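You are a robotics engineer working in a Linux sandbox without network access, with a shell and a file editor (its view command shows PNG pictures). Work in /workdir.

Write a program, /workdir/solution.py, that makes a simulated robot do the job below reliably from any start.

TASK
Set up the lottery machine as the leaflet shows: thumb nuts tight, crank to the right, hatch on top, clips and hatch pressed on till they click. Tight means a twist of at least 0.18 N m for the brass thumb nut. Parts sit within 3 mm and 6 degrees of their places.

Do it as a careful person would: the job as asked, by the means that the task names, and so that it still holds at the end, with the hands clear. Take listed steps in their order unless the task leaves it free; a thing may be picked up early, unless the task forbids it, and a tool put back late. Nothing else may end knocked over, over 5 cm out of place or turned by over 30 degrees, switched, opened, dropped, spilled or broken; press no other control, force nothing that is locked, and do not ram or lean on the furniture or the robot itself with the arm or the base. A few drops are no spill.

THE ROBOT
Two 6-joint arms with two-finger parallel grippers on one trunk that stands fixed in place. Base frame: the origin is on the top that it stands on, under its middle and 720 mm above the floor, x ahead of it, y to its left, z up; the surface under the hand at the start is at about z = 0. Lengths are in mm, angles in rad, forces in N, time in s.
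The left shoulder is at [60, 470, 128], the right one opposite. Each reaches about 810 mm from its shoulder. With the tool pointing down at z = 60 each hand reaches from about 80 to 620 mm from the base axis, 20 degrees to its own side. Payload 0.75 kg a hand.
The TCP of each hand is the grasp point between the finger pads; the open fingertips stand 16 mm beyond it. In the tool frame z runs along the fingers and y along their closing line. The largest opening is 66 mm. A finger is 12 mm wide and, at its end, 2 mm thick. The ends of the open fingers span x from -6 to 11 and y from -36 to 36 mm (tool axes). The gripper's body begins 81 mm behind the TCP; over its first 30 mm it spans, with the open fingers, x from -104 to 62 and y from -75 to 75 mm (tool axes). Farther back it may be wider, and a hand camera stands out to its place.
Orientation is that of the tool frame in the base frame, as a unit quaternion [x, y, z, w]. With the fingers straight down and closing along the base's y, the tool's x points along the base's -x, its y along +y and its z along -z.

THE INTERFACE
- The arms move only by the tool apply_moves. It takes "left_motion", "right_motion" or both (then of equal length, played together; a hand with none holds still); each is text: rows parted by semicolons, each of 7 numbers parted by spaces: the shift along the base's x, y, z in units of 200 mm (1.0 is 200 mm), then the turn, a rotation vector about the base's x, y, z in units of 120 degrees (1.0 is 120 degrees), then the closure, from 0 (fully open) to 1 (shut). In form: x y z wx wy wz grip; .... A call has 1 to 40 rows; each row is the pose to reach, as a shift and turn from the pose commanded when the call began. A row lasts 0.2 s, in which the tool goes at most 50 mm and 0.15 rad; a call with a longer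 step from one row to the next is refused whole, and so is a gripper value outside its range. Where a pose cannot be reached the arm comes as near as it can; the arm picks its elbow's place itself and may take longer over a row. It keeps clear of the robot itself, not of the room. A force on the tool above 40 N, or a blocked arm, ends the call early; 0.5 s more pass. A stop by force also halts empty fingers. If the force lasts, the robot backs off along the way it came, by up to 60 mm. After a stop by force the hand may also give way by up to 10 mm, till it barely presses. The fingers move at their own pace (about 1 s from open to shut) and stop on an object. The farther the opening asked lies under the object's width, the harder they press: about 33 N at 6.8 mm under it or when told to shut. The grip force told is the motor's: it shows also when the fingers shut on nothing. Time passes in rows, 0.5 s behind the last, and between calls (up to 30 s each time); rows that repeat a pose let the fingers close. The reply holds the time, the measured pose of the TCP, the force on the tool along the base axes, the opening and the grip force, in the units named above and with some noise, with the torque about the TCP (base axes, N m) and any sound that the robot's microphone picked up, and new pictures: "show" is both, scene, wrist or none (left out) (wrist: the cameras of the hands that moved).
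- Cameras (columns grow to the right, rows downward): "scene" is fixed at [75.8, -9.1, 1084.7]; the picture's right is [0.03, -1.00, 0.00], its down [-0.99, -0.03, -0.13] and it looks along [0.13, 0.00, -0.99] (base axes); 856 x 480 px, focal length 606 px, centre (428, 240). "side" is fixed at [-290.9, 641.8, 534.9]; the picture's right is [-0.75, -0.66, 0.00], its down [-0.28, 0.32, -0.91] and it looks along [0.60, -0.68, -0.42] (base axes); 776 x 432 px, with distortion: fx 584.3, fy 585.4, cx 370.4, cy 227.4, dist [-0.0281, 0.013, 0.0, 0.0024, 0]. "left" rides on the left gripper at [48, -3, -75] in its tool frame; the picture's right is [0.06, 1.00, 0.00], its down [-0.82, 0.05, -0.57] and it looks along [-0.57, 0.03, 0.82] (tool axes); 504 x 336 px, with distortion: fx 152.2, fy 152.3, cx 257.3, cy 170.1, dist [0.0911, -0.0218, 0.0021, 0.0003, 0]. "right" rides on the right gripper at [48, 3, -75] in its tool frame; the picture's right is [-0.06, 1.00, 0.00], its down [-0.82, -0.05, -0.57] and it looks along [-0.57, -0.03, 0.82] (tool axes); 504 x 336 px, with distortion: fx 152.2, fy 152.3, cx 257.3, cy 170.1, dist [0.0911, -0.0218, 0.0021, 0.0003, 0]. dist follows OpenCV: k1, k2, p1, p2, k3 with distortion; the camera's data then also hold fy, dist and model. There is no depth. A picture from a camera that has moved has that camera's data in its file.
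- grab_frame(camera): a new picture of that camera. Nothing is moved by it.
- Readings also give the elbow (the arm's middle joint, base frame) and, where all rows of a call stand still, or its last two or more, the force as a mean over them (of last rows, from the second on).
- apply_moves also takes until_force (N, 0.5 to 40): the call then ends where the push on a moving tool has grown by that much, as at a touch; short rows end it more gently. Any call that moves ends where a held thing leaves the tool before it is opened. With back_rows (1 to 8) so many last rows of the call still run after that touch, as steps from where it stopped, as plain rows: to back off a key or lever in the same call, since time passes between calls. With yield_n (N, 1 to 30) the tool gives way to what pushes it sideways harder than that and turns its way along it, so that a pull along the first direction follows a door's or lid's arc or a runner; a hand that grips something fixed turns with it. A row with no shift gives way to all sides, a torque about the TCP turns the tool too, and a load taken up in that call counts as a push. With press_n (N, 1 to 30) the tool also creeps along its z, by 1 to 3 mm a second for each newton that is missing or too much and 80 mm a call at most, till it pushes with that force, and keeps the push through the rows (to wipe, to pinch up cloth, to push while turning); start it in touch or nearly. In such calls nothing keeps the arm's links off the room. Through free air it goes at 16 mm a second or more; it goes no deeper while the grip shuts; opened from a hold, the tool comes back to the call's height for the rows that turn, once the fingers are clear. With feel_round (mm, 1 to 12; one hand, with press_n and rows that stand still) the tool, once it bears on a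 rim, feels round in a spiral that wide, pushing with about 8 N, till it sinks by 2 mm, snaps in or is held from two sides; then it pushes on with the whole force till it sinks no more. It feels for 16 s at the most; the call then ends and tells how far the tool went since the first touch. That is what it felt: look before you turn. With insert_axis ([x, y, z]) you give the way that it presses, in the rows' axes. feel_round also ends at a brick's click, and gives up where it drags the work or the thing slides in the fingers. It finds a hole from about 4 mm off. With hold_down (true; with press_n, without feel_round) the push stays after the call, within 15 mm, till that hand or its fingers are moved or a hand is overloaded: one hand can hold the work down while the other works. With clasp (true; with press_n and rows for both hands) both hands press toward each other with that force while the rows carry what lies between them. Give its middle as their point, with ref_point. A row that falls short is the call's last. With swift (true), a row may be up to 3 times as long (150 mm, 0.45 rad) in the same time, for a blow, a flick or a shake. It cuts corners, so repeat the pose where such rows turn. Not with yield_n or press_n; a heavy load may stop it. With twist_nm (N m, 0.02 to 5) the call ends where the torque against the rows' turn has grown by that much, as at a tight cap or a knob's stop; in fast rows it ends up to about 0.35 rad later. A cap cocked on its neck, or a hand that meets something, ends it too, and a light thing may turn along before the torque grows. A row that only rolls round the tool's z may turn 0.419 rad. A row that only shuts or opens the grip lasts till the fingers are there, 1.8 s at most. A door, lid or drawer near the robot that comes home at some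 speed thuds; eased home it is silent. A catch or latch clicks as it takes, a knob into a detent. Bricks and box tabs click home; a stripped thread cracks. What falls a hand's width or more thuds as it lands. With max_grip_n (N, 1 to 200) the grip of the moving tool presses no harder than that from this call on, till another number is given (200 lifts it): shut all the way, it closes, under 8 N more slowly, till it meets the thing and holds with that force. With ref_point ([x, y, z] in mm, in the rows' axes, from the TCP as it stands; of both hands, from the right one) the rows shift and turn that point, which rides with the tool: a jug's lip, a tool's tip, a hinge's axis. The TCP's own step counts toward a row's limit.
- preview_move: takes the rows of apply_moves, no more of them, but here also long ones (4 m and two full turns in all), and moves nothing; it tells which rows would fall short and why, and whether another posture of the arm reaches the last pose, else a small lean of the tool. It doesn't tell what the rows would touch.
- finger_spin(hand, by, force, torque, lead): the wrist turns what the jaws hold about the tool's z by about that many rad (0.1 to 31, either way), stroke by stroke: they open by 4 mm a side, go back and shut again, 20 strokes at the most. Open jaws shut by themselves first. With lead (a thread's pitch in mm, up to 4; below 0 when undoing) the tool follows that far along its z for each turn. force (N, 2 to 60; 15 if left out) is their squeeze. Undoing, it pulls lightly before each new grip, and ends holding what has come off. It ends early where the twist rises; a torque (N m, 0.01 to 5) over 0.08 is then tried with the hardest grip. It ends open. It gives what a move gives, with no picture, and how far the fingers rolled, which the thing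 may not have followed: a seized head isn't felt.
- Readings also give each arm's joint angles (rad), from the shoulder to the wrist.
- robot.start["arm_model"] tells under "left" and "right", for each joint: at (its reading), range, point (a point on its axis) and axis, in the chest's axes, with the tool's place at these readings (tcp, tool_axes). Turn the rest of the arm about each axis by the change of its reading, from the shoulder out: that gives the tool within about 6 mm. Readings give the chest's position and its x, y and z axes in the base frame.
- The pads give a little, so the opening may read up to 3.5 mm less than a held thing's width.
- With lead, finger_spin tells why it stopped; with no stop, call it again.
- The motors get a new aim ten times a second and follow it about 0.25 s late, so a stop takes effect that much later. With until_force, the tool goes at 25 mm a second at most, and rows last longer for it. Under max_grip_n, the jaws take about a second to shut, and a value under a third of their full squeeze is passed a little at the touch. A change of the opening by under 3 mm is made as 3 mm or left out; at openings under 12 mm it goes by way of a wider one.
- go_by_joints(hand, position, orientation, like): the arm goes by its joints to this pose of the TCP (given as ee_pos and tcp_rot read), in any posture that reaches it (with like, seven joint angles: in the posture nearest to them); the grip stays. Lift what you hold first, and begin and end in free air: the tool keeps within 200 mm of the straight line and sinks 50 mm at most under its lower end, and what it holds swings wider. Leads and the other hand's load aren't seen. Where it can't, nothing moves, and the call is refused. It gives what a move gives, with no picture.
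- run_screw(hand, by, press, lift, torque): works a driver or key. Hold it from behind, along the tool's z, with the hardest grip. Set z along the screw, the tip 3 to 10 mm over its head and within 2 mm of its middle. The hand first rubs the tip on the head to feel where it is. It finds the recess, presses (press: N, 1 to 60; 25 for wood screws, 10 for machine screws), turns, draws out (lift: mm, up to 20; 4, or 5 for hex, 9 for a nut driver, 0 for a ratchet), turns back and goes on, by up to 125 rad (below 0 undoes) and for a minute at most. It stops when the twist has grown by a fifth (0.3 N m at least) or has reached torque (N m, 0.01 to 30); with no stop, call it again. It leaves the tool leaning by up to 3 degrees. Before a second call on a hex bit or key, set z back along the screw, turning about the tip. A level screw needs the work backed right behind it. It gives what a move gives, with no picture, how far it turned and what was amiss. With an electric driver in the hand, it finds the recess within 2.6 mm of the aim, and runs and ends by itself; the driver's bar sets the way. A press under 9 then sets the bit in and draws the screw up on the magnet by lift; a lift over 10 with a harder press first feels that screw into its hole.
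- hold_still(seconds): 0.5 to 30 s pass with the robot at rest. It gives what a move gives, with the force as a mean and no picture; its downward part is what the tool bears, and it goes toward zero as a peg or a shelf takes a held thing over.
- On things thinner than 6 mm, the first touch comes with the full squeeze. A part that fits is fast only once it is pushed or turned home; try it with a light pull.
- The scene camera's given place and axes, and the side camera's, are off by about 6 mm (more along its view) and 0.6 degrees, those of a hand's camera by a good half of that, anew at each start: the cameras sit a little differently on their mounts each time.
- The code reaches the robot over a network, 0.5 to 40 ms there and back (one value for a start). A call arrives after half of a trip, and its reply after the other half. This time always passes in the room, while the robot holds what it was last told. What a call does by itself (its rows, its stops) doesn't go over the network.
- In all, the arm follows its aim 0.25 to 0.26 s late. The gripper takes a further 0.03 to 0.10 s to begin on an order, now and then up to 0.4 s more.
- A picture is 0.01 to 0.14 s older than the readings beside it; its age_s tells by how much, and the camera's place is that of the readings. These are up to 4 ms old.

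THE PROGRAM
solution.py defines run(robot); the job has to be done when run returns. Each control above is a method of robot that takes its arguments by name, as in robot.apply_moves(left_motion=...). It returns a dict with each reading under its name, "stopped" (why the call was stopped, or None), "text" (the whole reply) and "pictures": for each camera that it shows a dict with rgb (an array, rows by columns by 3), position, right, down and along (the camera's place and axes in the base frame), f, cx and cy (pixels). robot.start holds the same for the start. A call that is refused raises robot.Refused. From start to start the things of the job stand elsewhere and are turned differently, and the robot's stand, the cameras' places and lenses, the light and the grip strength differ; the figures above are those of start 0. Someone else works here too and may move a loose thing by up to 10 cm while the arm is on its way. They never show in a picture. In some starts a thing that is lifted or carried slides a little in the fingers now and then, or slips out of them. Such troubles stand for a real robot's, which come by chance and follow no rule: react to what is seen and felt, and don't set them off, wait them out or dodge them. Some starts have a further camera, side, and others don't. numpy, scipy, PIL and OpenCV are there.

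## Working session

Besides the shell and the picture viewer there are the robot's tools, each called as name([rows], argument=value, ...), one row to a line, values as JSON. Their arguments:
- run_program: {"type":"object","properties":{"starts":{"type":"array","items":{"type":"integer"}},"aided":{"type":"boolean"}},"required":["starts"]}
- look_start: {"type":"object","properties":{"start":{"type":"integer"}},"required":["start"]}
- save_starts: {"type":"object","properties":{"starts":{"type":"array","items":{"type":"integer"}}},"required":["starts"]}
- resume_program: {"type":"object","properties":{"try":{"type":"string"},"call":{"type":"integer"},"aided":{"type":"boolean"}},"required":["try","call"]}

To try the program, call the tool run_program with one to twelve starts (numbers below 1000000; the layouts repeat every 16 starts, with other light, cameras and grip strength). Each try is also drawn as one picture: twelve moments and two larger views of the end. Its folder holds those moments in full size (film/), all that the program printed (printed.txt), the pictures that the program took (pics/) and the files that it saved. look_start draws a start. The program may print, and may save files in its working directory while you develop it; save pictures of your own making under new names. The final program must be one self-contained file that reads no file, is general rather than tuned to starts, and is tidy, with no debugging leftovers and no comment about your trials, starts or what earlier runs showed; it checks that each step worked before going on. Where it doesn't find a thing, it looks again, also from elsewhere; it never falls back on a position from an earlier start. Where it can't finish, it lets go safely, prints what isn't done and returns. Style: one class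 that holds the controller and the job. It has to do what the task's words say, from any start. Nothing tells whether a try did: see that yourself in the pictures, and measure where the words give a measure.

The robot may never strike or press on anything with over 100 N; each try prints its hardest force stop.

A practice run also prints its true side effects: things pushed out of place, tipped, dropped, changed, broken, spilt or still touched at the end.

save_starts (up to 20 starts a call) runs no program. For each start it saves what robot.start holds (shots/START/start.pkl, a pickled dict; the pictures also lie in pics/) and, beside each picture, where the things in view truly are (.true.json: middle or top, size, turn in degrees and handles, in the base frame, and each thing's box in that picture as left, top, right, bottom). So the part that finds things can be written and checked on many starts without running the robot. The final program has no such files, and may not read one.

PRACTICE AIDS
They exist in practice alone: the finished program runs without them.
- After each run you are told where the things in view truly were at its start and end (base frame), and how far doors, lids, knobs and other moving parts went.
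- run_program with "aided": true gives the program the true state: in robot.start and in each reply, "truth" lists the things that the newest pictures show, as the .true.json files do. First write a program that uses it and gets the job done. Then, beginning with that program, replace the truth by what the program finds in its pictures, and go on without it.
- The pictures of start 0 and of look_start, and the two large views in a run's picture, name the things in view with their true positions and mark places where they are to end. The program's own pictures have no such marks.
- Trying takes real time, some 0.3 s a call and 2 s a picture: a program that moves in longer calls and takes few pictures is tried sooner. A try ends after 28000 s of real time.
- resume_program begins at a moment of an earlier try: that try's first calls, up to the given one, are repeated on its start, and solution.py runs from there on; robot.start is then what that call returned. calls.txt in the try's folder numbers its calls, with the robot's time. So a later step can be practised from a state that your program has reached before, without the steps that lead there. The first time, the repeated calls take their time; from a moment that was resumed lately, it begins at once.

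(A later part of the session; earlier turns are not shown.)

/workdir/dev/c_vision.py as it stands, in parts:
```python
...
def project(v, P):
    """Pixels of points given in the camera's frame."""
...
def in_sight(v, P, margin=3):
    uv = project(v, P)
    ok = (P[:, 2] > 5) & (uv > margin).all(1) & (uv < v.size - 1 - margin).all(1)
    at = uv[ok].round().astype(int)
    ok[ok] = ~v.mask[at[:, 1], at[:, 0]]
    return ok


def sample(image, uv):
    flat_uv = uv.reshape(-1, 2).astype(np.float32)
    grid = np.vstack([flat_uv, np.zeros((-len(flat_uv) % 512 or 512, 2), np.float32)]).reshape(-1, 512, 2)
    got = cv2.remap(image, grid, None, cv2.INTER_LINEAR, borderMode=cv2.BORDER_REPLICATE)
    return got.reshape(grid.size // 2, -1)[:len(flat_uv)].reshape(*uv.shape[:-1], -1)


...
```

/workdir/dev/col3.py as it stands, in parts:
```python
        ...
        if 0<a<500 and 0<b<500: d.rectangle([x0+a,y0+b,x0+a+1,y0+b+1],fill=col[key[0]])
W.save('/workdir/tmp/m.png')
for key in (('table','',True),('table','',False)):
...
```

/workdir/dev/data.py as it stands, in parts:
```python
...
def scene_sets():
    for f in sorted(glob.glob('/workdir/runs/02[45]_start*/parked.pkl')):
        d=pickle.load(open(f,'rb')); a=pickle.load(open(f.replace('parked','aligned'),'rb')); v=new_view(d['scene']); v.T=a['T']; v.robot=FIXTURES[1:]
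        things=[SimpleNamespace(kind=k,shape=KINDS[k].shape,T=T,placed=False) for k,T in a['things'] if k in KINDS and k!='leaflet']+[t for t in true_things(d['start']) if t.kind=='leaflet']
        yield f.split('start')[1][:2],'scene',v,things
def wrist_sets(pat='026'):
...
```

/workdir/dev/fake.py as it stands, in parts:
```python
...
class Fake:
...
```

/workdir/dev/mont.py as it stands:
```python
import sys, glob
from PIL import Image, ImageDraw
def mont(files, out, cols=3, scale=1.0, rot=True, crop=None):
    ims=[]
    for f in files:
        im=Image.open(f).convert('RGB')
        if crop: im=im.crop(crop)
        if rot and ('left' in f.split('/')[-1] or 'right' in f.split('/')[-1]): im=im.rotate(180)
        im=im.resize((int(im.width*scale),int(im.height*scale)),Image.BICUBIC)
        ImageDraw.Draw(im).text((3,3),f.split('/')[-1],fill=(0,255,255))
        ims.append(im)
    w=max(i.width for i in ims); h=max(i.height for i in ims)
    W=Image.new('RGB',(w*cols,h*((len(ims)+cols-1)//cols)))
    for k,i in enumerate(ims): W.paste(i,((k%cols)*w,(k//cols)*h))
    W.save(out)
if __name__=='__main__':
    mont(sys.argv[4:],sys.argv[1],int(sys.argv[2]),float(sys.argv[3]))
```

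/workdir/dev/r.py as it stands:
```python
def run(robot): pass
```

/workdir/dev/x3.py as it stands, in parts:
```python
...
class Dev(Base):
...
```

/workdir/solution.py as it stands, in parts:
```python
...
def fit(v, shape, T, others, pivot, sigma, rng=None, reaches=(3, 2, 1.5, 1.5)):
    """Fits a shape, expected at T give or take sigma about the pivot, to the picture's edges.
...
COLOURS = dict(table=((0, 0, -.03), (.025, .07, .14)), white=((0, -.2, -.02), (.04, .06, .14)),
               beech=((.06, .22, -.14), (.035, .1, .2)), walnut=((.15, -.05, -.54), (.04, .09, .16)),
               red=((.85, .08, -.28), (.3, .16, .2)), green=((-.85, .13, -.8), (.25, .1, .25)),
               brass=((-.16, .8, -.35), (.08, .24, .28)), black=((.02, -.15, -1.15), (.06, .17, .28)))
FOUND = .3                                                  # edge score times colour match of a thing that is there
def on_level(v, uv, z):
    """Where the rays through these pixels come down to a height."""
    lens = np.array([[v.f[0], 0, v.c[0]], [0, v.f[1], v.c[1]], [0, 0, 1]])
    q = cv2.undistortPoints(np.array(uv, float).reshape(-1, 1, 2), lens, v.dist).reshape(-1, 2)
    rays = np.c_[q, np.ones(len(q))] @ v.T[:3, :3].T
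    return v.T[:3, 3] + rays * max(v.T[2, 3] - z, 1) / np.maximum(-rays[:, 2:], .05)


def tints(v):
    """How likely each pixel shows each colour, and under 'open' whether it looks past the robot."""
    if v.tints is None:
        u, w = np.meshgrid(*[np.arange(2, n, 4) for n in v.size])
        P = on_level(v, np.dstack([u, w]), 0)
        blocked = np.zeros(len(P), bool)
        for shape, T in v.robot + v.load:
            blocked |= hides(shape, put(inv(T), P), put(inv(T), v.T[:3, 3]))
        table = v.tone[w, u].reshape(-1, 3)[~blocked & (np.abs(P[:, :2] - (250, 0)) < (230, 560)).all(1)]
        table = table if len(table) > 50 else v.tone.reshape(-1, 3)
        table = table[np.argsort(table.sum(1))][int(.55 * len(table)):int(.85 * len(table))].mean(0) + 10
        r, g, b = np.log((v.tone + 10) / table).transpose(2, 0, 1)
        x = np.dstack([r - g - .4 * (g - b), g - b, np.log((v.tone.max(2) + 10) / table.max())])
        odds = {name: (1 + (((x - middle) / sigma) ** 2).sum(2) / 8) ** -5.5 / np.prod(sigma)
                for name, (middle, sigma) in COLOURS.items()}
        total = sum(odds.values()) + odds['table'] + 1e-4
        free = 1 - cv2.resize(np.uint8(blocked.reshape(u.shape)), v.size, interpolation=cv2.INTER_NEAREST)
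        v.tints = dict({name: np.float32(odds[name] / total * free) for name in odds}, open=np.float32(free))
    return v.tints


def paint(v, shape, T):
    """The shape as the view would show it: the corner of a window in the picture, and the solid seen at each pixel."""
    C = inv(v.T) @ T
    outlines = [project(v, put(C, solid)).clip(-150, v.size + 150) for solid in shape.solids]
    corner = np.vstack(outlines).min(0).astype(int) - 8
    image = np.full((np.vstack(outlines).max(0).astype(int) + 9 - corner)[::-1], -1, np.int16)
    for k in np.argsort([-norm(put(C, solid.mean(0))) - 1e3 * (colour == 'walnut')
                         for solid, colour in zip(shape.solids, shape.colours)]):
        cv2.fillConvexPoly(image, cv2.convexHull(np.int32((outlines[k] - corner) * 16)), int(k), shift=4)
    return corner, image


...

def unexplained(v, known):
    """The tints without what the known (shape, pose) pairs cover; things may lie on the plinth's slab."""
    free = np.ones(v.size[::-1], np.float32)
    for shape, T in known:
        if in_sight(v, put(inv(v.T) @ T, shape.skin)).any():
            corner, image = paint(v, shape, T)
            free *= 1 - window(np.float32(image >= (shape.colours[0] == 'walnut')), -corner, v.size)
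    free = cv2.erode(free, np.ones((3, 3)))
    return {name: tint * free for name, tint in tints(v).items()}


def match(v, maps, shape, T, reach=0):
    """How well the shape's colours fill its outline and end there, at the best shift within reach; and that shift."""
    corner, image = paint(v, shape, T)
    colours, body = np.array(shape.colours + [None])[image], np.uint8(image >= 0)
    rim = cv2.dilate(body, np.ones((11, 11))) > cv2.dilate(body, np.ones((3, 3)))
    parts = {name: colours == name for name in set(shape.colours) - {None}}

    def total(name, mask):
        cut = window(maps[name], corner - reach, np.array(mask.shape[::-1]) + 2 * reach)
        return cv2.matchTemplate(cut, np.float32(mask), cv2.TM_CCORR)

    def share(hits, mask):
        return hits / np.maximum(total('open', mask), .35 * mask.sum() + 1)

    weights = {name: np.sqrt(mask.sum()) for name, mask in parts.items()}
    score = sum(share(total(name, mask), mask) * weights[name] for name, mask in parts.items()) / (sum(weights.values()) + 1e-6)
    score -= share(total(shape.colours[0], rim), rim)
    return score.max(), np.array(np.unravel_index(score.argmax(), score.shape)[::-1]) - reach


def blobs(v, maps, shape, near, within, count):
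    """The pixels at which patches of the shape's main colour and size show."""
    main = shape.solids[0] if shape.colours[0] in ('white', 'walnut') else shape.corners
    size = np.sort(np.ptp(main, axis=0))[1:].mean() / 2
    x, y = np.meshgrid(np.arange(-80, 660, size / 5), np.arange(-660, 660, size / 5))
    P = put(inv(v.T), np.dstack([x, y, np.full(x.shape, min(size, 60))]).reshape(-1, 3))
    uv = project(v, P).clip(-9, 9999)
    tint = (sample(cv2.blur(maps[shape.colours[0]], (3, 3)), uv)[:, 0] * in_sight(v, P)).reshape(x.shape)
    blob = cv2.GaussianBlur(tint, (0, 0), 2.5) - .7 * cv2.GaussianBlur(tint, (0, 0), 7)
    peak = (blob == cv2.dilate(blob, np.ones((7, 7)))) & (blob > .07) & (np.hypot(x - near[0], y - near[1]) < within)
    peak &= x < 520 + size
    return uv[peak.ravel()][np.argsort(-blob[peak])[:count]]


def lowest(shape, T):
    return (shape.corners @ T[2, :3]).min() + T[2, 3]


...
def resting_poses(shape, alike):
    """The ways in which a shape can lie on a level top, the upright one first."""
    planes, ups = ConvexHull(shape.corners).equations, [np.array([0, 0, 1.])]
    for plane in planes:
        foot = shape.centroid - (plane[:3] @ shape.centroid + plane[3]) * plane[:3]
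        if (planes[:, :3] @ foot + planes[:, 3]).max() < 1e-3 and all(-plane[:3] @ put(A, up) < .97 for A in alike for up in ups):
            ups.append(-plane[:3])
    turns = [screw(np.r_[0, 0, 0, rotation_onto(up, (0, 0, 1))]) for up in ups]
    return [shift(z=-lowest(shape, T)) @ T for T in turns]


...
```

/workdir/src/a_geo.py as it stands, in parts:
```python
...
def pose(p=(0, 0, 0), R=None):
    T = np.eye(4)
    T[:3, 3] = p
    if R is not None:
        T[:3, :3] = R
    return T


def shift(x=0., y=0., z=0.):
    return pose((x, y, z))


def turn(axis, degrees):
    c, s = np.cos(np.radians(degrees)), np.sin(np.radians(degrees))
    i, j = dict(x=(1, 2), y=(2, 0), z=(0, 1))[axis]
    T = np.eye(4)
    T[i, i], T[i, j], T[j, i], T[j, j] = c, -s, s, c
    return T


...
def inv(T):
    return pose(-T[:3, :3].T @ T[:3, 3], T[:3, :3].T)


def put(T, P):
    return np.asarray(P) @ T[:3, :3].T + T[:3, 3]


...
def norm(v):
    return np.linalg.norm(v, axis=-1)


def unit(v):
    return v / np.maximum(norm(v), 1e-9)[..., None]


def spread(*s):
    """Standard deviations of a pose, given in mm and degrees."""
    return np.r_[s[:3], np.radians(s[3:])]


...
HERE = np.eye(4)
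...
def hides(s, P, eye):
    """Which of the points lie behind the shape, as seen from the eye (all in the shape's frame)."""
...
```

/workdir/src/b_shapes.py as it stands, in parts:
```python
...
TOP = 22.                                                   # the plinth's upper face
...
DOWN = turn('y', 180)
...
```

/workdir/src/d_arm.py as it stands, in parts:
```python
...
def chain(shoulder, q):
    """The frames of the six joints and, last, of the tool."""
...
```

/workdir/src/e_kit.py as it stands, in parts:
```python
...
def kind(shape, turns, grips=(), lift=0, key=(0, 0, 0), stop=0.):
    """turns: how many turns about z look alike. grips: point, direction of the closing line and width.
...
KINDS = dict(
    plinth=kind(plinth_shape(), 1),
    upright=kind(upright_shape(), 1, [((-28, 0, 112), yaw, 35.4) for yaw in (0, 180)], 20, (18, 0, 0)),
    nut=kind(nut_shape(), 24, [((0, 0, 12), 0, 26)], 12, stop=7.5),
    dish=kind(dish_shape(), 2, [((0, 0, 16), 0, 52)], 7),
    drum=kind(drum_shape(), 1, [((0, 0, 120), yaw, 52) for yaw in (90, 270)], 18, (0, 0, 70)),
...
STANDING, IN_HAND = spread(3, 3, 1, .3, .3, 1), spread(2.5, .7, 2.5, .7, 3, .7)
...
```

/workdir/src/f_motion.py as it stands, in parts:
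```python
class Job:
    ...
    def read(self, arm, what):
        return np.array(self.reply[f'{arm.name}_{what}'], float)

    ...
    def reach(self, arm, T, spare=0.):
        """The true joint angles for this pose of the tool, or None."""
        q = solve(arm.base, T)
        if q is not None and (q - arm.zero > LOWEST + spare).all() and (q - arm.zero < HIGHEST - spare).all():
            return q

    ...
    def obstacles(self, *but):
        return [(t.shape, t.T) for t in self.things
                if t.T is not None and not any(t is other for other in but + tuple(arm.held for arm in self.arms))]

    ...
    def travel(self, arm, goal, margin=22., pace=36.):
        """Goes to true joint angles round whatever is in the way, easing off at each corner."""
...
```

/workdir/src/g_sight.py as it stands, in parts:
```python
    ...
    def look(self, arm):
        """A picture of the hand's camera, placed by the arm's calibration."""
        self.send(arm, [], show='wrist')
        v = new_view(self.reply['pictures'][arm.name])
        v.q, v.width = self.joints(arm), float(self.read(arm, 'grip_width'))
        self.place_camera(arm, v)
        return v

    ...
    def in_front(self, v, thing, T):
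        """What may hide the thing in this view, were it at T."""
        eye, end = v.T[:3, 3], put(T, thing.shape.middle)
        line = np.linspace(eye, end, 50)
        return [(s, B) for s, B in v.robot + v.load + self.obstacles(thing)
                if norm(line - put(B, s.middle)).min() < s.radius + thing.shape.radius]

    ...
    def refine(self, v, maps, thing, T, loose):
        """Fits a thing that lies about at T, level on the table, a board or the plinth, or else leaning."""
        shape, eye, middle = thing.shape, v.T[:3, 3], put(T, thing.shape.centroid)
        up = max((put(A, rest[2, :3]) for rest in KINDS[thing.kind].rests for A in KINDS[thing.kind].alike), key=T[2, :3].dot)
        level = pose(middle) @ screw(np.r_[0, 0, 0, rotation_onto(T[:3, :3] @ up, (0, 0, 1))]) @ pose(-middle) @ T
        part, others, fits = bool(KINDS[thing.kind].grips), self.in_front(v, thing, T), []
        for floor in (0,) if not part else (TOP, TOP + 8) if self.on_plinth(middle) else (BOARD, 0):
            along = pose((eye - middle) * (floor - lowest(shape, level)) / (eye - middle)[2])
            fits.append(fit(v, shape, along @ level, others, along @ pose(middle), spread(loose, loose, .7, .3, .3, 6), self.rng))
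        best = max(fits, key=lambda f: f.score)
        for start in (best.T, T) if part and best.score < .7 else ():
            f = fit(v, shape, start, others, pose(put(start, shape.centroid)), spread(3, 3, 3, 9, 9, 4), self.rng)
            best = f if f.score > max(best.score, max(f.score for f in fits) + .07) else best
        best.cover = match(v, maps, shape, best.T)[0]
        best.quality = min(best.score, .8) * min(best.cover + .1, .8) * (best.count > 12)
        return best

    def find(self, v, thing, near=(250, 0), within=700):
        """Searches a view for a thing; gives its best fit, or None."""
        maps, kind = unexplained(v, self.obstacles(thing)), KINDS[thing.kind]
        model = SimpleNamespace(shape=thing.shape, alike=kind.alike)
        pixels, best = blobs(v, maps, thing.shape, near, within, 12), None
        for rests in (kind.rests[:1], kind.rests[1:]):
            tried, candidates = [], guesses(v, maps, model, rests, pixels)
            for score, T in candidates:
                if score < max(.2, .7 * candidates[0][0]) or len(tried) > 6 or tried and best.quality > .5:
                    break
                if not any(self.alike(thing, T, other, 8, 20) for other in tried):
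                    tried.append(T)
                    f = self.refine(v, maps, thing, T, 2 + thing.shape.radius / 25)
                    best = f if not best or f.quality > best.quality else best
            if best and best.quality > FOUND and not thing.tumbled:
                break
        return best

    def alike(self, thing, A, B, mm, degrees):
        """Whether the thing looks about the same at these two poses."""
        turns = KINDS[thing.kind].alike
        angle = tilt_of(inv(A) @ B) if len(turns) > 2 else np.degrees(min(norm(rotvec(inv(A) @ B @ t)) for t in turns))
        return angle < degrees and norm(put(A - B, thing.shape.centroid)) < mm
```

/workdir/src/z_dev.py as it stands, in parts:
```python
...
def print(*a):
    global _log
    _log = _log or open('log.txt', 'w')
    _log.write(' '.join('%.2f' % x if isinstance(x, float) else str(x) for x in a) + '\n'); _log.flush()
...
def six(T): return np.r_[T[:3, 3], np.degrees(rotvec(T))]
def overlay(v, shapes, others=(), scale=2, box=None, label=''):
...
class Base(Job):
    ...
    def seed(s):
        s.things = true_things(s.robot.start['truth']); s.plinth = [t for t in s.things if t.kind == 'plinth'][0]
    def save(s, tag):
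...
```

```bash
cd /workdir; python3 - <<'E'
def sub(f,a,b,n=1):
    s=open(f).read(); assert a in s,(f,a); open(f,'w').write(s.replace(a,b,n))
sub('src/c_vision.py',"""    return [shift(z=-lowest(shape, T)) @ T for T in turns]""","""    turns += [turn('x', 17)] * (len(alike) > 2)             # a round thing on a board's edge
    return [shift(z=-lowest(shape, T)) @ T for T in turns]""")
sub('src/g_sight.py',"""            if best and best.quality > FOUND and not thing.tumbled:
                break
        return best
""","""            if best and best.quality > FOUND and not thing.tumbled:
                break
        if best and len(kind.alike) == 1:
            middle = pose(thing.shape.centroid)
            f = self.refine(v, maps, thing, best.T @ middle @ turn('z', 180) @ inv(middle), 3)
            best = f if f.quality > best.quality else best
        return best
""")
sub('src/g_sight.py',"blobs(v, maps, thing.shape, near, within, 12)","blobs(v, maps, thing.shape, near, within, 16)")
E
./mk dev/x3.py dev/r.py; cat > dev/d4.py <<'E'
from data import *
from fake import Fake
s=Base(Fake(0)); rng=np.random.default_rng(0)
for name,tag,v,truth in wrist_sets():
    if len(sys.argv)>1 and name[:2] not in sys.argv[1:]: continue
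    s.things=truth; s.plinth=[t for t in truth if t.kind=='plinth'][0]; out=[]; t0=time.time()
    for t in truth:
        true=t.T.copy(); P=put(inv(v.T)@t.T,t.shape.skin)
        if in_sight(v,P).mean()<.7 or norm(P.mean(0))>420 and t.kind not in('plinth','leaflet'): continue
        if np.mean(hides(v.robot[0][0],put(inv(v.tool)@t.T,t.shape.skin),put(inv(v.tool),v.T[:3,3])))>.5: continue
        maps=unexplained(v,s.obstacles(t))
        a=s.refine(v,maps,t,t.T,5)
        t.T=None; f=s.find(v,t,true[:3,3],150); t.T=true
        ok=f and s.alike(t,true,f.T,14,10+t.tilt)
        out.append('%s@%.0f %.2f/%.2f'%(t.kind[:3],norm(P.mean(0)),a.score,a.cover)+(' NONE' if not f else '' if ok and f.quality>FOUND else ' !!%.2f%s'%(f.quality,six(inv(true)@f.T).round().astype(int))))
    print(name,tag,'%.0fs'%(time.time()-t0),' '.join(out),flush=True)
E
cd tmp; (python3 ../dev/d4.py 33 35 38 > d_a.txt 2>&1 & python3 ../dev/d4.py 39 42 46 > d_b.txt 2>&1; wait); wc d_a.txt d_b.txt; cut -c1-330 d_a.txt | head -50
```

```text
   57   764  5496 d_a.txt
   57   727  5192 d_b.txt
  114  1491 10688 total
33_00 lookout 5s pli@332 0.63/0.81 upr@247 0.49/0.71 nut@284 0.62/0.95 lea@418 0.59/0.72
33_01 lookout 6s pli@461 0.57/0.55 !!0.27[ 6 -3 -1  0  0 -3] dru@233 0.62/0.89 nut@344 0.72/0.84 cli@313 0.74/0.85 hat@285 0.55/0.89 lea@547 0.45/0.59 !!0.16[-114  -33    0    0    0  -89]
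33_02 lookout 5s pli@472 0.47/0.69 dru@340 0.62/0.97 bel@283 0.67/0.78 nut@357 0.61/0.75 cli@331 0.62/0.76 hat@307 0.50/0.84
33_03 lookout 3s pli@351 0.49/0.70 upr@337 0.59/0.68 nut@299 0.64/0.79 cli@304 0.56/0.86 !!0.48[  0  -1   1   9 -14 179]
33_04 upright 5s pli@343 0.56/0.69 upr@175 0.54/0.61 nut@252 0.69/0.92 lea@392 0.59/0.49 NONE
33_05 drum 6s upr@287 0.63/0.46 dru@188 0.66/0.87 bel@239 0.69/0.73 hat@255 0.59/0.85
33_06 bell 0s bel@162 0.72/0.84
33_07 nut 1s pli@281 0.56/0.01 NONE nut@140 0.69/0.90 cli@110 0.53/0.87
33_08 clip 3s nut@153 0.64/0.90 cli@142 0.65/0.00 !!0.16[ 131   90   14    1 -108    0] hat@155 0.50/0.71
33_09 hatch 1s pli@352 0.50/0.00 NONE nut@209 0.62/0.00 NONE cli@172 0.69/0.00 NONE hat@144 0.59/0.93
33_10 lookout 4s pli@286 0.68/0.84 upr@356 0.62/0.69
33_11 lookout 9s pli@382 0.70/0.50 upr@253 0.53/0.80 dis@276 0.73/0.94 sig@233 0.67/0.56 lea@418 0.68/0.60 !!0.38[  58    2    0    0    0 -179]
33_12 lookout 8s pli@396 0.70/0.29 !!0.27[-1  0 -1  0  0  0] upr@357 0.60/0.69 dis@320 0.61/0.87 nut@287 0.66/0.85 cli@283 0.81/0.90
33_13 lookout 1s pli@309 0.66/0.70 nut@386 0.78/-0.00 NONE
33_14 upright 1s nut@293 0.61/0.91
33_15 dish 2s dis@138 0.56/0.89 nut@156 0.71/0.93 cli@222 0.64/0.70
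33_16 sign 3s upr@205 0.53/0.76 sig@173 0.75/0.87 !!0.60[   0    1    0    0    0 -180]
33_17 nut 8s upr@266 0.73/0.41 !!0.20[105 228   3 -15  -1 -19] dis@204 0.67/0.88 sig@328 0.73/0.28 NONE nut@136 0.79/0.93 cli@140 0.54/0.80
33_18 clip 3s pli@333 0.71/0.25 NONE dis@213 0.59/0.89 nut@161 0.74/0.87 cli@139 0.70/0.88
35_00 lookout 4s pli@327 0.74/0.65 upr@242 0.51/0.78 nut@284 0.73/0.95 lea@389 0.62/0.72 !!0.23[26  8  0  0  0  6]
35_01 lookout 5s pli@453 0.67/0.56 dru@231 0.71/0.90 nut@342 0.79/0.86 cli@313 0.72/0.75 hat@286 0.61/0.77 lea@508 0.35/0.66 !!0.20[-117    9    0    0    0  -89]
35_02 lookout 5s pli@459 0.62/0.67 dru@332 0.62/0.96 bel@298 0.78/0.81 nut@352 0.68/0.70 cli@326 0.69/0.72 hat@303 0.53/0.89
35_03 lookout 3s pli@341 0.62/0.73 upr@331 0.63/0.75 nut@296 0.68/0.81 cli@301 0.61/0.83
35_04 upright 4s pli@335 0.70/0.67 upr@186 0.56/0.70 nut@265 0.75/0.67
35_05 drum 7s upr@276 0.58/0.76 !!0.42[ -62    6    0    0    0 -179] dru@192 0.76/0.86 bel@280 0.57/0.72 !!0.47[   8   12   -8    0    0 -118] nut@350 0.70/0.89 cli@321 0.63/0.76 hat@297 0.58/0.76 !!0.47[  4 -14  -8   0   0  89]
35_06 bell 4s dru@238 0.66/0.72 bel@168 0.72/0.79 nut@334 0.67/0.89 cli@286 0.60/0.79 hat@233 0.56/0.92
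35_07 nut 1s pli@265 0.66/0.60 nut@142 0.74/0.87 cli@124 0.84/0.91
35_08 clip 6s pli@286 0.70/0.71 nut@164 0.76/-0.00 !!0.20[-128  -13    5   90   -9   14] cli@143 0.65/0.00 !!0.21[ 117  -15   16  -14 -115   -9]
35_09 hatch 2s bel@179 0.62/0.68 nut@204 0.68/0.89 cli@170 0.63/0.78 hat@146 0.59/0.95
35_10 lookout 2s pli@293 0.69/0.80 upr@361 0.67/0.79
35_11 lookout 9s pli@393 0.67/0.76 upr@258 0.53/0.83 dis@280 0.71/0.94 sig@240 0.58/0.68 lea@445 0.49/0.62
35_12 lookout 6s pli@402 0.65/0.61 upr@365 0.62/0.66 dis@328 0.59/0.87 nut@294 0.69/0.80
35_13 lookout 1s pli@310 0.63/0.76 nut@392 0.71/0.80
35_14 upright 5s upr@192 0.47/0.59 dis@264 0.55/0.84 sig@274 0.55/0.00 NONE nut@309 0.73/0.90
35_15 dish 1s dis@144 0.71/0.93
35_16 sign 6s dis@313 0.54/0.09 NONE sig@180 0.69/0.00 NONE nut@373 0.72/0.86 cli@321 0.66/0.00 !!0.20[ 10 -82  -8 -15   6 135]
35_17 nut 7s upr@308 0.66/0.34 !!0.28[ 0  7 -8  0  0  0] dis@222 0.68/0.86 nut@140 0.71/0.91 cli@212 0.52/0.82
35_18 clip 2s cli@154 0.57/0.71
38_00 lookout 8s upr@274 0.50/0.84 dru@242 0.53/0.79 !!0.49[  -1   -2   -2    1   -1 -180] nut@308 0.73/0.86 cli@289 0.75/0.75 hat@282 0.52/0.85 lea@516 0.47/0.65
38_01 lookout 5s pli@538 0.67/0.63 dru@264 0.68/0.88 nut@413 0.69/0.78 cli@371 0.70/0.77 hat@339 0.57/0.67
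38_02 lookout 3s pli@546 0.52/0.66 bel@273 0.57/0.69 cli@386 0.67/0.70 hat@349 0.49/0.85 lea@752 0.32/0.60 !!0.21[ -4 -44   0   0   0  12]
38_03 lookout 2s pli@407 0.55/0.70 nut@321 0.69/0.77 cli@306 0.61/0.79 hat@291 0.52/0.94
38_04 upright 1s upr@198 0.54/0.00 NONE nut@281 0.72/0.00 NONE
38_05 drum 5s upr@283 0.61/0.73 dru@195 0.66/0.91
38_06 bell 2s pli@532 0.48/0.61 bel@168 0.77/0.83 nut@383 0.45/0.59
38_07 nut 6s pli@242 0.63/0.64 upr@248 0.65/0.83 !!0.45[ -5 -15  -8   0   0  -4] nut@145 0.74/0.91 cli@147 0.52/0.76 hat@152 0.57/0.88
38_08 clip 6s pli@284 0.67/0.67 nut@168 0.72/0.13 NONE cli@147 0.57/0.00 !!0.23[ 124   66   15    3 -114   -6] hat@143 0.56/0.94
38_09 hatch 1s nut@177 0.63/0.89 cli@155 0.60/0.88 hat@149 0.59/0.92
38_10 lookout 9s upr@287 0.57/0.70 dru@409 0.66/0.09 !!0.10[ 90  61  91 123  25 -63] nut@320 0.77/0.84
38_11 lookout 6s pli@322 0.72/0.81 upr@247 0.60/0.67 sig@283 0.56/0.64 !!0.41[  9   7  -8   0   0 178] lea@366 0.55/0.73
```

```bash
cd /workdir; python3 - <<'E'
def sub(f,a,b,n=1):
    s=open(f).read(); assert a in s,(f,a); open(f,'w').write(s.replace(a,b,n))
s=open('src/c_vision.py').read()
a=s.index("def tints(v):"); b=s.index("def paint(v")
s=s[:a]+'''def level_grid(v, z):
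    """Every third pixel, and the places at a height that these show."""
    u, w = np.meshgrid(*[np.arange(1, n, 3) for n in v.size])
    return u, w, on_level(v, np.dstack([u, w]), z)


def past(v, things, z):
    """An image of the pixels that look down to a height past all of these (shape, pose) pairs."""
    (u, _, P), eye = level_grid(v, z), v.T[:3, 3]
    rays, free = unit(P - eye), np.ones(len(P), bool)
    for shape, T in things:
        near = free & (norm(np.cross(rays, put(T, shape.middle) - eye)) < shape.radius)
        if near.any():
            free[near] = ~hides(shape, put(inv(T), P[near]), put(inv(T), eye))
    return cv2.resize(np.float32(free.reshape(u.shape)), v.size, interpolation=cv2.INTER_NEAREST)


def tints(v):
    """How likely each pixel shows each colour, and under 'open' whether it looks past the robot."""
    if v.tints is None:
        (u, w, P), free = level_grid(v, 0), past(v, v.robot + v.load, 0)
        table = v.tone[w, u].reshape(-1, 3)[(free[w, u].ravel() > 0) & (np.abs(P[:, :2] - (250, 0)) < (230, 560)).all(1)]
        table = table if len(table) > 50 else v.tone.reshape(-1, 3)
        table = table[np.argsort(table.sum(1))][int(.55 * len(table)):int(.85 * len(table))].mean(0) + 10
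        r, g, b = np.log((v.tone + 10) / table).transpose(2, 0, 1)
        x = np.dstack([r - g - .4 * (g - b), g - b, np.log((v.tone.max(2) + 10) / table.max())])
        odds = {name: (1 + (((x - middle) / sigma) ** 2).sum(2) / 8) ** -5.5 / np.prod(sigma)
                for name, (middle, sigma) in COLOURS.items()}
        total = sum(odds.values()) + odds['table'] + 1e-4
        v.tints = dict({name: np.float32(odds[name] / total * free) for name in odds}, open=free)
    return v.tints


'''+s[b:]
a=s.index("def unexplained(v"); b=s.index("def match(v")
s=s[:a]+'''def unexplained(v, known):
    """The tints without what the known (shape, pose) pairs cover; things may lie on the plinth's slab."""
    slab = [pair for pair in known if pair[0].colours[0] == 'walnut']
    free = past(v, slab, TOP + 3) * past(v, [pair for pair in known if pair[0].colours[0] != 'walnut'], 0)
    free = cv2.erode(free, np.ones((3, 3)))
    return {name: tint * free for name, tint in tints(v).items()}


'''+s[b:]
open('src/c_vision.py','w').write(s)
sub('dev/d4.py',"print(name,tag,'%.0fs'%(time.time()-t0),' '.join(out),flush=True)","""bad=[o for o in out if '!!' in o and not (o.startswith('sig') and abs(abs(int(o[:-1].split()[-1]))-180)<9) or 'NONE' in o or (o.startswith(tag[:3]) and float(o.split()[1].split('/')[0])*(float(o.split()[1].split('/')[1])+.1)<.38)]
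    if bad: print(name,tag,'%.0fs'%(time.time()-t0),' '.join(bad),flush=True)""")
E
./mk dev/x3.py dev/r.py; cd tmp; (python3 ../dev/d4.py 33 35 38 > d_a.txt 2>&1 & python3 ../dev/d4.py 39 42 46 > d_b.txt 2>&1; wait); cat d_a.txt d_b.txt | cut -c1-230
```

```text
33_01 lookout 6s lea@547 0.45/0.58 !!0.15[-114  -26    0    0    0  -89]
33_03 lookout 3s cli@304 0.56/0.87 !!0.47[  0   0   0   9 -15 179]
33_04 upright 5s upr@175 0.54/0.60 lea@392 0.59/0.50 NONE
33_07 nut 2s pli@281 0.56/0.50 NONE
33_11 lookout 9s lea@418 0.68/0.60 !!0.40[  49    2    0    0    0 -179]
33_12 lookout 7s pli@396 0.70/0.28 !!0.27[-1  0 -1  0  0  0]
33_17 nut 8s upr@266 0.73/0.40 !!0.23[ 98 216   6 -14   0 -21] sig@328 0.73/0.28 NONE
33_18 clip 3s pli@333 0.71/0.25 NONE
35_00 lookout 4s lea@389 0.62/0.72 !!0.21[27  8  0  0  0  6]
35_01 lookout 4s lea@508 0.35/0.66 !!0.21[-117    9    0    0    0  -89]
35_05 drum 6s upr@276 0.58/0.77 !!0.43[ -61    4   -5    9   -1 -175] bel@280 0.57/0.70 !!0.46[   9   13   -8    0    0 -118] hat@297 0.58/0.76 !!0.47[  4 -14  -8   0   0  89]
35_06 bell 4s cli@286 0.60/0.79 !!0.51[   1   -8    0    4   12 -168]
35_14 upright 4s upr@192 0.47/0.68 sig@274 0.55/0.57 NONE
38_00 lookout 9s dru@242 0.53/0.79 !!0.49[  -1   -2   -2    1   -1 -180] lea@516 0.47/0.65 !!0.19[-114    1    0    0    0    0]
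38_02 lookout 4s lea@752 0.32/0.61 !!0.20[ 49 -12   0   0   0  13]
38_05 drum 5s upr@283 0.60/0.73 !!0.33[-79  -2  -8   0   0 179]
38_10 lookout 5s dru@409 0.66/0.77 !!0.58[   0   -3    0    0    0 -179]
38_14 upright 5s sig@234 0.63/0.60 NONE
39_01 lookout 8s dru@246 0.56/0.81 !!0.49[  -2    0    0    0    0 -180] lea@435 0.54/0.73 !!0.14[-114   35    0    0    0   89]
39_04 upright 5s dru@311 0.66/0.91 !!0.57[  -2   -1    0    0    0 -180]
39_10 lookout 5s lea@389 0.62/0.61 !!0.13[-14  24   0   0   0 -81]
39_11 lookout 7s lea@509 0.31/0.62 !!0.14[110   8   0   0   0  91]
39_12 lookout 6s cli@303 0.79/0.75 !!0.63[ -3   0   0  16  -4 179]
39_17 nut 4s sig@285 0.59/0.68 NONE
42_00 lookout 4s lea@372 0.63/0.51 NONE
42_01 lookout 9s lea@482 0.44/0.68 !!0.23[-109  116    0    0    0  -92]
42_06 bell 2s dru@259 0.68/0.80 !!0.56[  -1    3    0    0    0 -180] bel@183 0.44/0.19
42_10 lookout 6s lea@367 0.62/0.39 NONE
42_11 lookout 6s lea@473 0.39/0.58 !!0.27[-7  4  0  0  0 -1]
42_14 upright 3s lea@372 0.55/0.23 NONE
42_17 nut 3s sig@284 0.68/0.58 NONE
46_00 lookout 6s lea@399 0.62/0.68 !!0.36[  1   1   0   0   0 180]
46_01 lookout 3s lea@520 0.43/0.66 !!0.11[-37 169   0   0   0 -92]
46_03 lookout 3s cli@306 0.64/0.90 !!0.50[  0  -1   0  10 -18 179]
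46_06 bell 3s bel@176 0.48/0.77 !!0.30[   1    1    0    0    0 -170]
46_11 lookout 9s lea@438 0.50/0.58 !!0.15[   2   -9    0    0    0 -177]
46_17 nut 3s pli@289 0.70/0.31 !!0.28[ 0 -1  0  0  0  0]
```

```bash
cd /workdir; cat > dev/d5.py <<'E'
from data import *
from fake import Fake
import itertools
s=Base(Fake(0)); out=[]
for name,tag,v,truth in itertools.chain(scene_sets(),wrist_sets()):
    s.things=truth; s.plinth=[t for t in truth if t.kind=='plinth'][0]
    for t in truth:
        if t.kind!='drum': continue
        P=put(inv(v.T)@t.T,t.shape.skin)
        if in_sight(v,P).mean()<.7: continue
        maps=unexplained(v,s.obstacles(t)); a=s.refine(v,maps,t,t.T,5); o=s.in_front(v,t,a.T)
        e=[]
        for A in (HERE,turn('z',180)):
            f=fit(v,t.shape,a.T@A,o,a.T,spread(.3,.3,.3,.1,.1,.1),reaches=(1.5,))
            e.append((f.score*(f.count+5)-.3*f.count,f.count))
        out.append('%s %s q%.2f d%.0f'%(name,tag[:4],a.quality,e[0][0]-e[1][0]))
print(' | '.join(out))
E
cd tmp; python3 ../dev/d5.py
```

```text
16 scen q0.49 d12 | 17 scen q0.53 d13 | 18 scen q0.53 d30 | 19 scen q0.55 d16 | 20 scen q0.55 d21 | 21 scen q0.56 d27 | 22 scen q0.56 d16 | 23 scen q0.53 d18 | 24 scen q0.52 d20 | 25 scen q0.55 d25 | 26 scen q0.59 d17 | 27 scen q0.55 d22 | 28 scen q0.56 d23 | 29 scen q0.57 d30 | 30 scen q0.60 d31 | 31 scen q0.50 d20 | 33_01 look q0.50 d25 | 33_02 look q0.49 d46 | 33_05 drum q0.53 d8 | 33_10 look q0.46 d9 | 33_11 look q0.00 d0 | 33_12 look q0.53 d19 | 33_13 look q0.52 d16 | 33_14 upri q0.45 d-1 | 35_01 look q0.56 d25 | 35_02 look q0.50 d45 | 35_05 drum q0.61 d20 | 35_06 bell q0.53 d20 | 35_09 hatc q0.07 d27 | 35_10 look q0.18 d0 | 35_11 look q0.00 d0 | 35_12 look q0.52 d18 | 35_13 look q0.49 d10 | 38_00 look q0.42 d6 | 38_01 look q0.54 d15 |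 38_02 look q0.26 d23 | 38_05 drum q0.53 d20 | 38_06 bell q0.42 d11 | 38_10 look q0.53 d14 | 38_11 look q0.00 d0 | 38_12 look q0.52 d13 | 38_13 look q0.53 d15 | 38_17 nut q0.00 d0 | 39_01 look q0.44 d5 | 39_04 upri q0.53 d14 | 39_05 drum q0.60 d12 | 39_10 look q0.22 d0 | 39_12 look q0.48 d13 | 39_13 look q0.49 d16 | 42_01 look q0.48 d19 | 42_05 drum q0.57 d27 | 42_06 bell q0.55 d13 | 42_10 look q0.36 d0 | 42_12 look q0.55 d18 | 42_13 look q0.56 d20 | 42_14 upri q0.54 d0 | 42_16 sign q0.48 d1 | 46_01 look q0.57 d26 | 46_02 look q0.56 d44 | 46_05 drum q0.56 d36 | 46_06 bell q0.40 d31 | 46_10 look q0.50 d8 | 46_12 look q0.54 d18 | 46_13 look q0.51 d9 | 46_14 upri q0.55 d-0
```

```bash
cd /workdir; python3 - <<'E'
def sub(f,a,b,n=1):
    s=open(f).read(); assert a in s,(f,a); open(f,'w').write(s.replace(a,b,n))
sub('src/g_sight.py',"""        if best and len(kind.alike) == 1:
            middle = pose(thing.shape.centroid)
            f = self.refine(v, maps, thing, best.T @ middle @ turn('z', 180) @ inv(middle), 3)
            best = f if f.quality > best.quality else best
""","")
sub('src/g_sight.py',"""        best.cover = match""","""        ways = [fit(v, shape, best.T @ A, others, best.T, STANDING / 10, reaches=(1.5,)) for A in (HERE, turn('z', 180))]
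        if len(KINDS[thing.kind].alike) == 1 and np.diff([(f.score - .3) * f.count for f in ways]) > 3.5:
            best = ways[1]
        best.cover = match""")
sub('src/c_vision.py',"np.full(x.shape, min(size, 60))","np.full(x.shape, main[:, 2].mean())")
E
./mk dev/x3.py dev/r.py; cat > dev/d6.py <<'E'
from data import *
import itertools
ims=[]
for name,tag,v,truth in itertools.chain(scene_sets(),wrist_sets()):
    t=[t for t in truth if t.kind=='sign'][0]; eye=put(inv(t.T),v.T[:3,3])-(0,0,120)
    side=np.sign(eye[1]); C=inv(v.T)@t.T
    x,z=np.meshgrid(np.linspace(-36,36,96)*-side,np.linspace(146,94,70)); P=put(C,np.dstack([x,np.full(x.shape,4*side),z]))
    if not in_sight(v,P.reshape(-1,3)).all() or abs(unit(eye)[1])<.15: continue
    im=Image.fromarray(sample(v.rgb,project(v,P))); ImageDraw.Draw(im).text((1,1),'%s %+.1f'%(name,unit(eye)[1]),fill=(0,0,255)); ims.append(im)
W=Image.new('RGB',(96*12,70*((len(ims)+11)//12)))
for k,im in enumerate(ims): W.paste(im,(k%12*96,k//12*70))
W.save('/workdir/tmp/m.png')
E
cd tmp; python3 ../dev/d6.py
```

```text
(no output)
```

View /workdir/tmp/m.png

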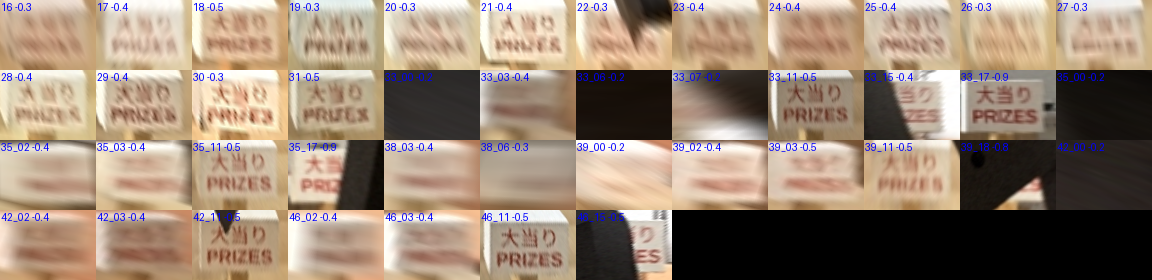

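```bash
cd /workdir; cat > dev/r.py <<'E'
def run(robot):
    s = Dev(robot); s.seed(); arm = s.arms[1]
    for yaw in (150, -150, 130, -130):
        q = s.reach(arm, shift(455, -380, 200) @ turn('z', yaw) @ DOWN)
        if q is not None: break
    s.travel(arm, q); v = s.look(arm); Image.fromarray(v.rgb).resize((1008, 672)).save('back.png')
E
./mk dev/x3.py dev/r.py
```

```text
(no output)
```

run_program(starts=[0], aided=true)

```text
start 0: the program ran to its end; ended at 8 s after 2 calls; force stops 0; side effects: none; picture: runs/027_start0/film.png
truly, at the start (base frame, mm): lottery plinth middle [291.0, -60.0, 23.0], turned -93.0 degrees; drum upright middle [380.0, 138.0, 71.0], turned 90.0 degrees; drum upright middle [380.0, -278.0, 71.0], turned -90.0 degrees; red lottery drum middle [362.0, 299.0, 78.0], turned -90.0 degrees; green ball dish middle [253.0, -286.0, 19.0], turned -85.0 degrees; prize sign middle [385.0, -400.0, 78.0], turned -90.0 degrees; brass hand bell middle [186.0, 322.0, 51.0], turned 81.0 degrees; brass thumb nut middle [245.0, 120.0, 17.0], turned -90.0 degrees; black axle clip middle [245.0, 180.0, 18.0], turned -90.0 degrees; brass thumb nut middle [185.0, -253.0, 17.0], turned -35.0 degrees; black axle clip middle [200.0, -385.0, 18.0], turned -90.0 degrees; gold drum hatch middle [240.0, 250.0, 22.0], turned -90.0 degrees; large lottery parts board middle [320.0, 255.0, 4.0], turned -90.0 degrees; lottery machine leaflet middle [571.0, -92.0, 133.0], turned -94.0 degrees; small lottery parts board middle [295.0, -325.0, 15.0], turned -90.0 degrees
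truly, at the end (base frame, mm): lottery plinth middle [291.0, -60.0, 23.0], turned -93.0 degrees; drum upright middle [380.0, 138.0, 71.0], turned 90.0 degrees; drum upright middle [380.0, -278.0, 71.0], turned -90.0 degrees; red lottery drum middle [362.0, 299.0, 78.0], turned -90.0 degrees; green ball dish middle [253.0, -286.0, 19.0], turned -85.0 degrees; prize sign middle [385.0, -400.0, 78.0], turned -90.0 degrees; brass hand bell middle [186.0, 322.0, 51.0], turned 81.0 degrees; brass thumb nut middle [245.0, 120.0, 17.0], turned -90.0 degrees; black axle clip middle [245.0, 180.0, 18.0], turned -90.0 degrees; brass thumb nut middle [185.0, -253.0, 17.0], turned -35.0 degrees; black axle clip middle [200.0, -385.0, 18.0], turned -90.0 degrees; gold drum hatch middle [240.0, 250.0, 22.0], turned -90.0 degrees; large lottery parts board middle [320.0, 255.0, 4.0], turned -90.0 degrees; small lottery parts board middle [295.0, -325.0, 15.0], turned -90.0 degrees; lottery machine leaflet middle [571.0, -92.0, 133.0], turned -94.0 degrees
```

View /workdir/runs/027_start0/back.png

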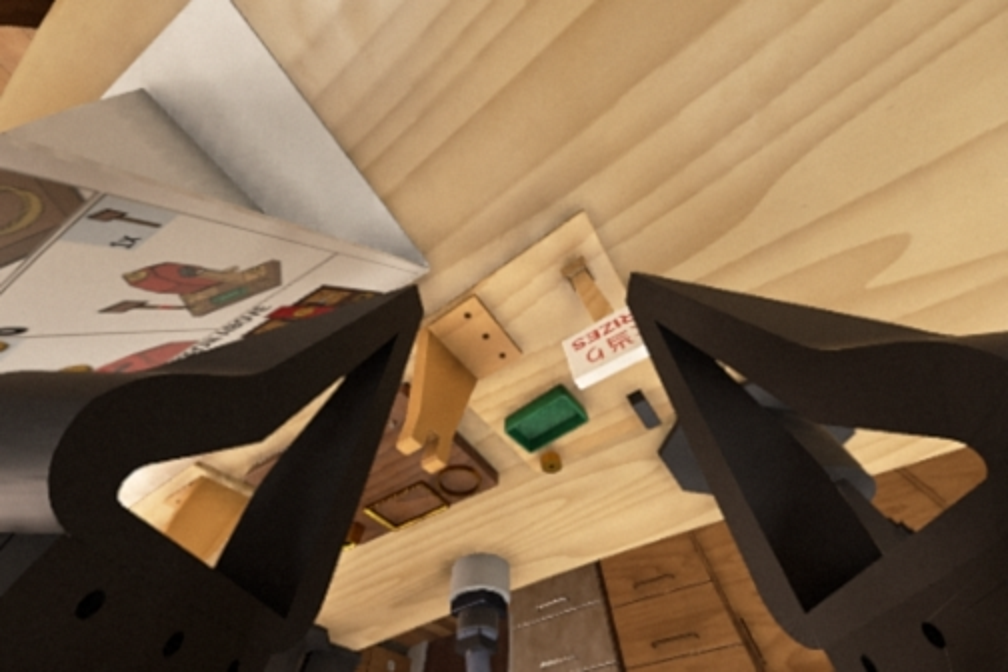

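```bash
cd /workdir; cat > dev/d7.py <<'E'
from data import *
from fake import Fake
s=Base(Fake(0))
for name,tag,v,truth in wrist_sets():
    if name[3:] not in ('00','01','10','11') or name[:2] not in sys.argv[1:]: continue
    s.things=truth; s.plinth=[t for t in truth if t.kind=='plinth'][0]; t0=time.time()
    t=[t for t in truth if t.kind=='leaflet'][0]; true=t.T.copy()
    maps=unexplained(v,s.obstacles(t)); a=s.refine(v,maps,t,t.T,10)
    t.T=None; f=s.find(v,t); t.T=true
    print(name,'%.0fs'%(time.time()-t0),'in %.2f'%in_sight(v,put(inv(v.T)@true,t.shape.skin)).mean(),'%.2f/%.2f'%(a.score,a.cover),f and '%.2f/%.2f %s'%(f.score,f.cover,six(inv(true)@f.T).round().astype(int)),flush=True)
    if name[3:]=='00': overlay(v,[(t.shape,a.T)],scale=1.3).save(f'l{name[:2]}.png')
E
cd tmp;  (python3 ../dev/d7.py 33 35 38 > d_a.txt 2>&1 & python3 ../dev/d7.py 39 42 46 > d_b.txt 2>&1; wait); cat d_a.txt d_b.txt; python3 ../dev/mont.py m.png 3 1 l33.png l35.png l38.png l39.png l42.png l46.png
```

```text
33_00 1s in 0.79 0.59/0.72 0.60/0.72 [3 5 0 0 0 1]
33_01 2s in 0.75 0.45/0.58 0.34/0.55 [-9 30  0  0  0  8]
33_10 2s in 0.67 0.65/0.43 0.63/0.48 [157   4   0   0   0   0]
33_11 1s in 0.78 0.68/0.60 0.52/0.62 [  58    2    0    0    0 -179]
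35_00 1s in 0.76 0.62/0.72 0.62/0.72 [-2 -1  0  0  0  1]
35_01 1s in 0.77 0.40/0.65 0.30/0.49 [  -3   -5    0    0    0 -180]
35_10 2s in 0.70 0.63/0.41 0.63/0.40 [0 2 0 0 0 0]
35_11 1s in 0.78 0.49/0.62 0.48/0.62 [0 2 0 0 0 0]
38_00 1s in 0.75 0.47/0.65 0.47/0.65 [-3  2  0  0  0  0]
38_01 1s in 0.74 0.28/0.17 0.27/0.20 [ 51 156   0   0   0  44]
38_10 2s in 0.49 0.77/0.36 0.60/0.35 [  13    4    0    0    0 -180]
38_11 1s in 0.78 0.55/0.73 0.63/0.65 [-6  6  0  0  0  0]
39_00 2s in 0.69 0.56/0.38 0.48/0.63 [119 115   0   0   0  90]
39_01 1s in 0.78 0.54/0.73 0.54/0.73 [-1  1  0  0  0  0]
39_10 1s in 0.77 0.62/0.61 0.61/0.61 [0 2 0 0 0 0]
39_11 1s in 0.78 0.42/0.61 0.34/0.52 [  -4    2    0    0    0 -179]
42_00 1s in 0.74 0.63/0.51 0.37/0.57 [122   3   0   0   0   0]
42_01 2s in 0.78 0.45/0.68 0.30/0.65 [-18 -33   0   0   0   3]
42_10 1s in 0.74 0.62/0.39 0.28/0.49 [-149   48    0    0    0 -116]
42_11 1s in 0.78 0.41/0.56 0.40/0.56 [-7  4  0  0  0 -1]
46_00 1s in 0.78 0.62/0.68 0.61/0.68 [-1  1  0  0  0  0]
46_01 1s in 0.77 0.43/0.65 0.33/0.50 [  -1    2    0    0    0 -180]
46_10 2s in 0.69 0.68/0.32 0.25/0.54 [-156  110    0    0    0  -81]
46_11 1s in 0.77 0.50/0.58 0.40/0.56 [ -4 -10   0   0   0  -1]
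```

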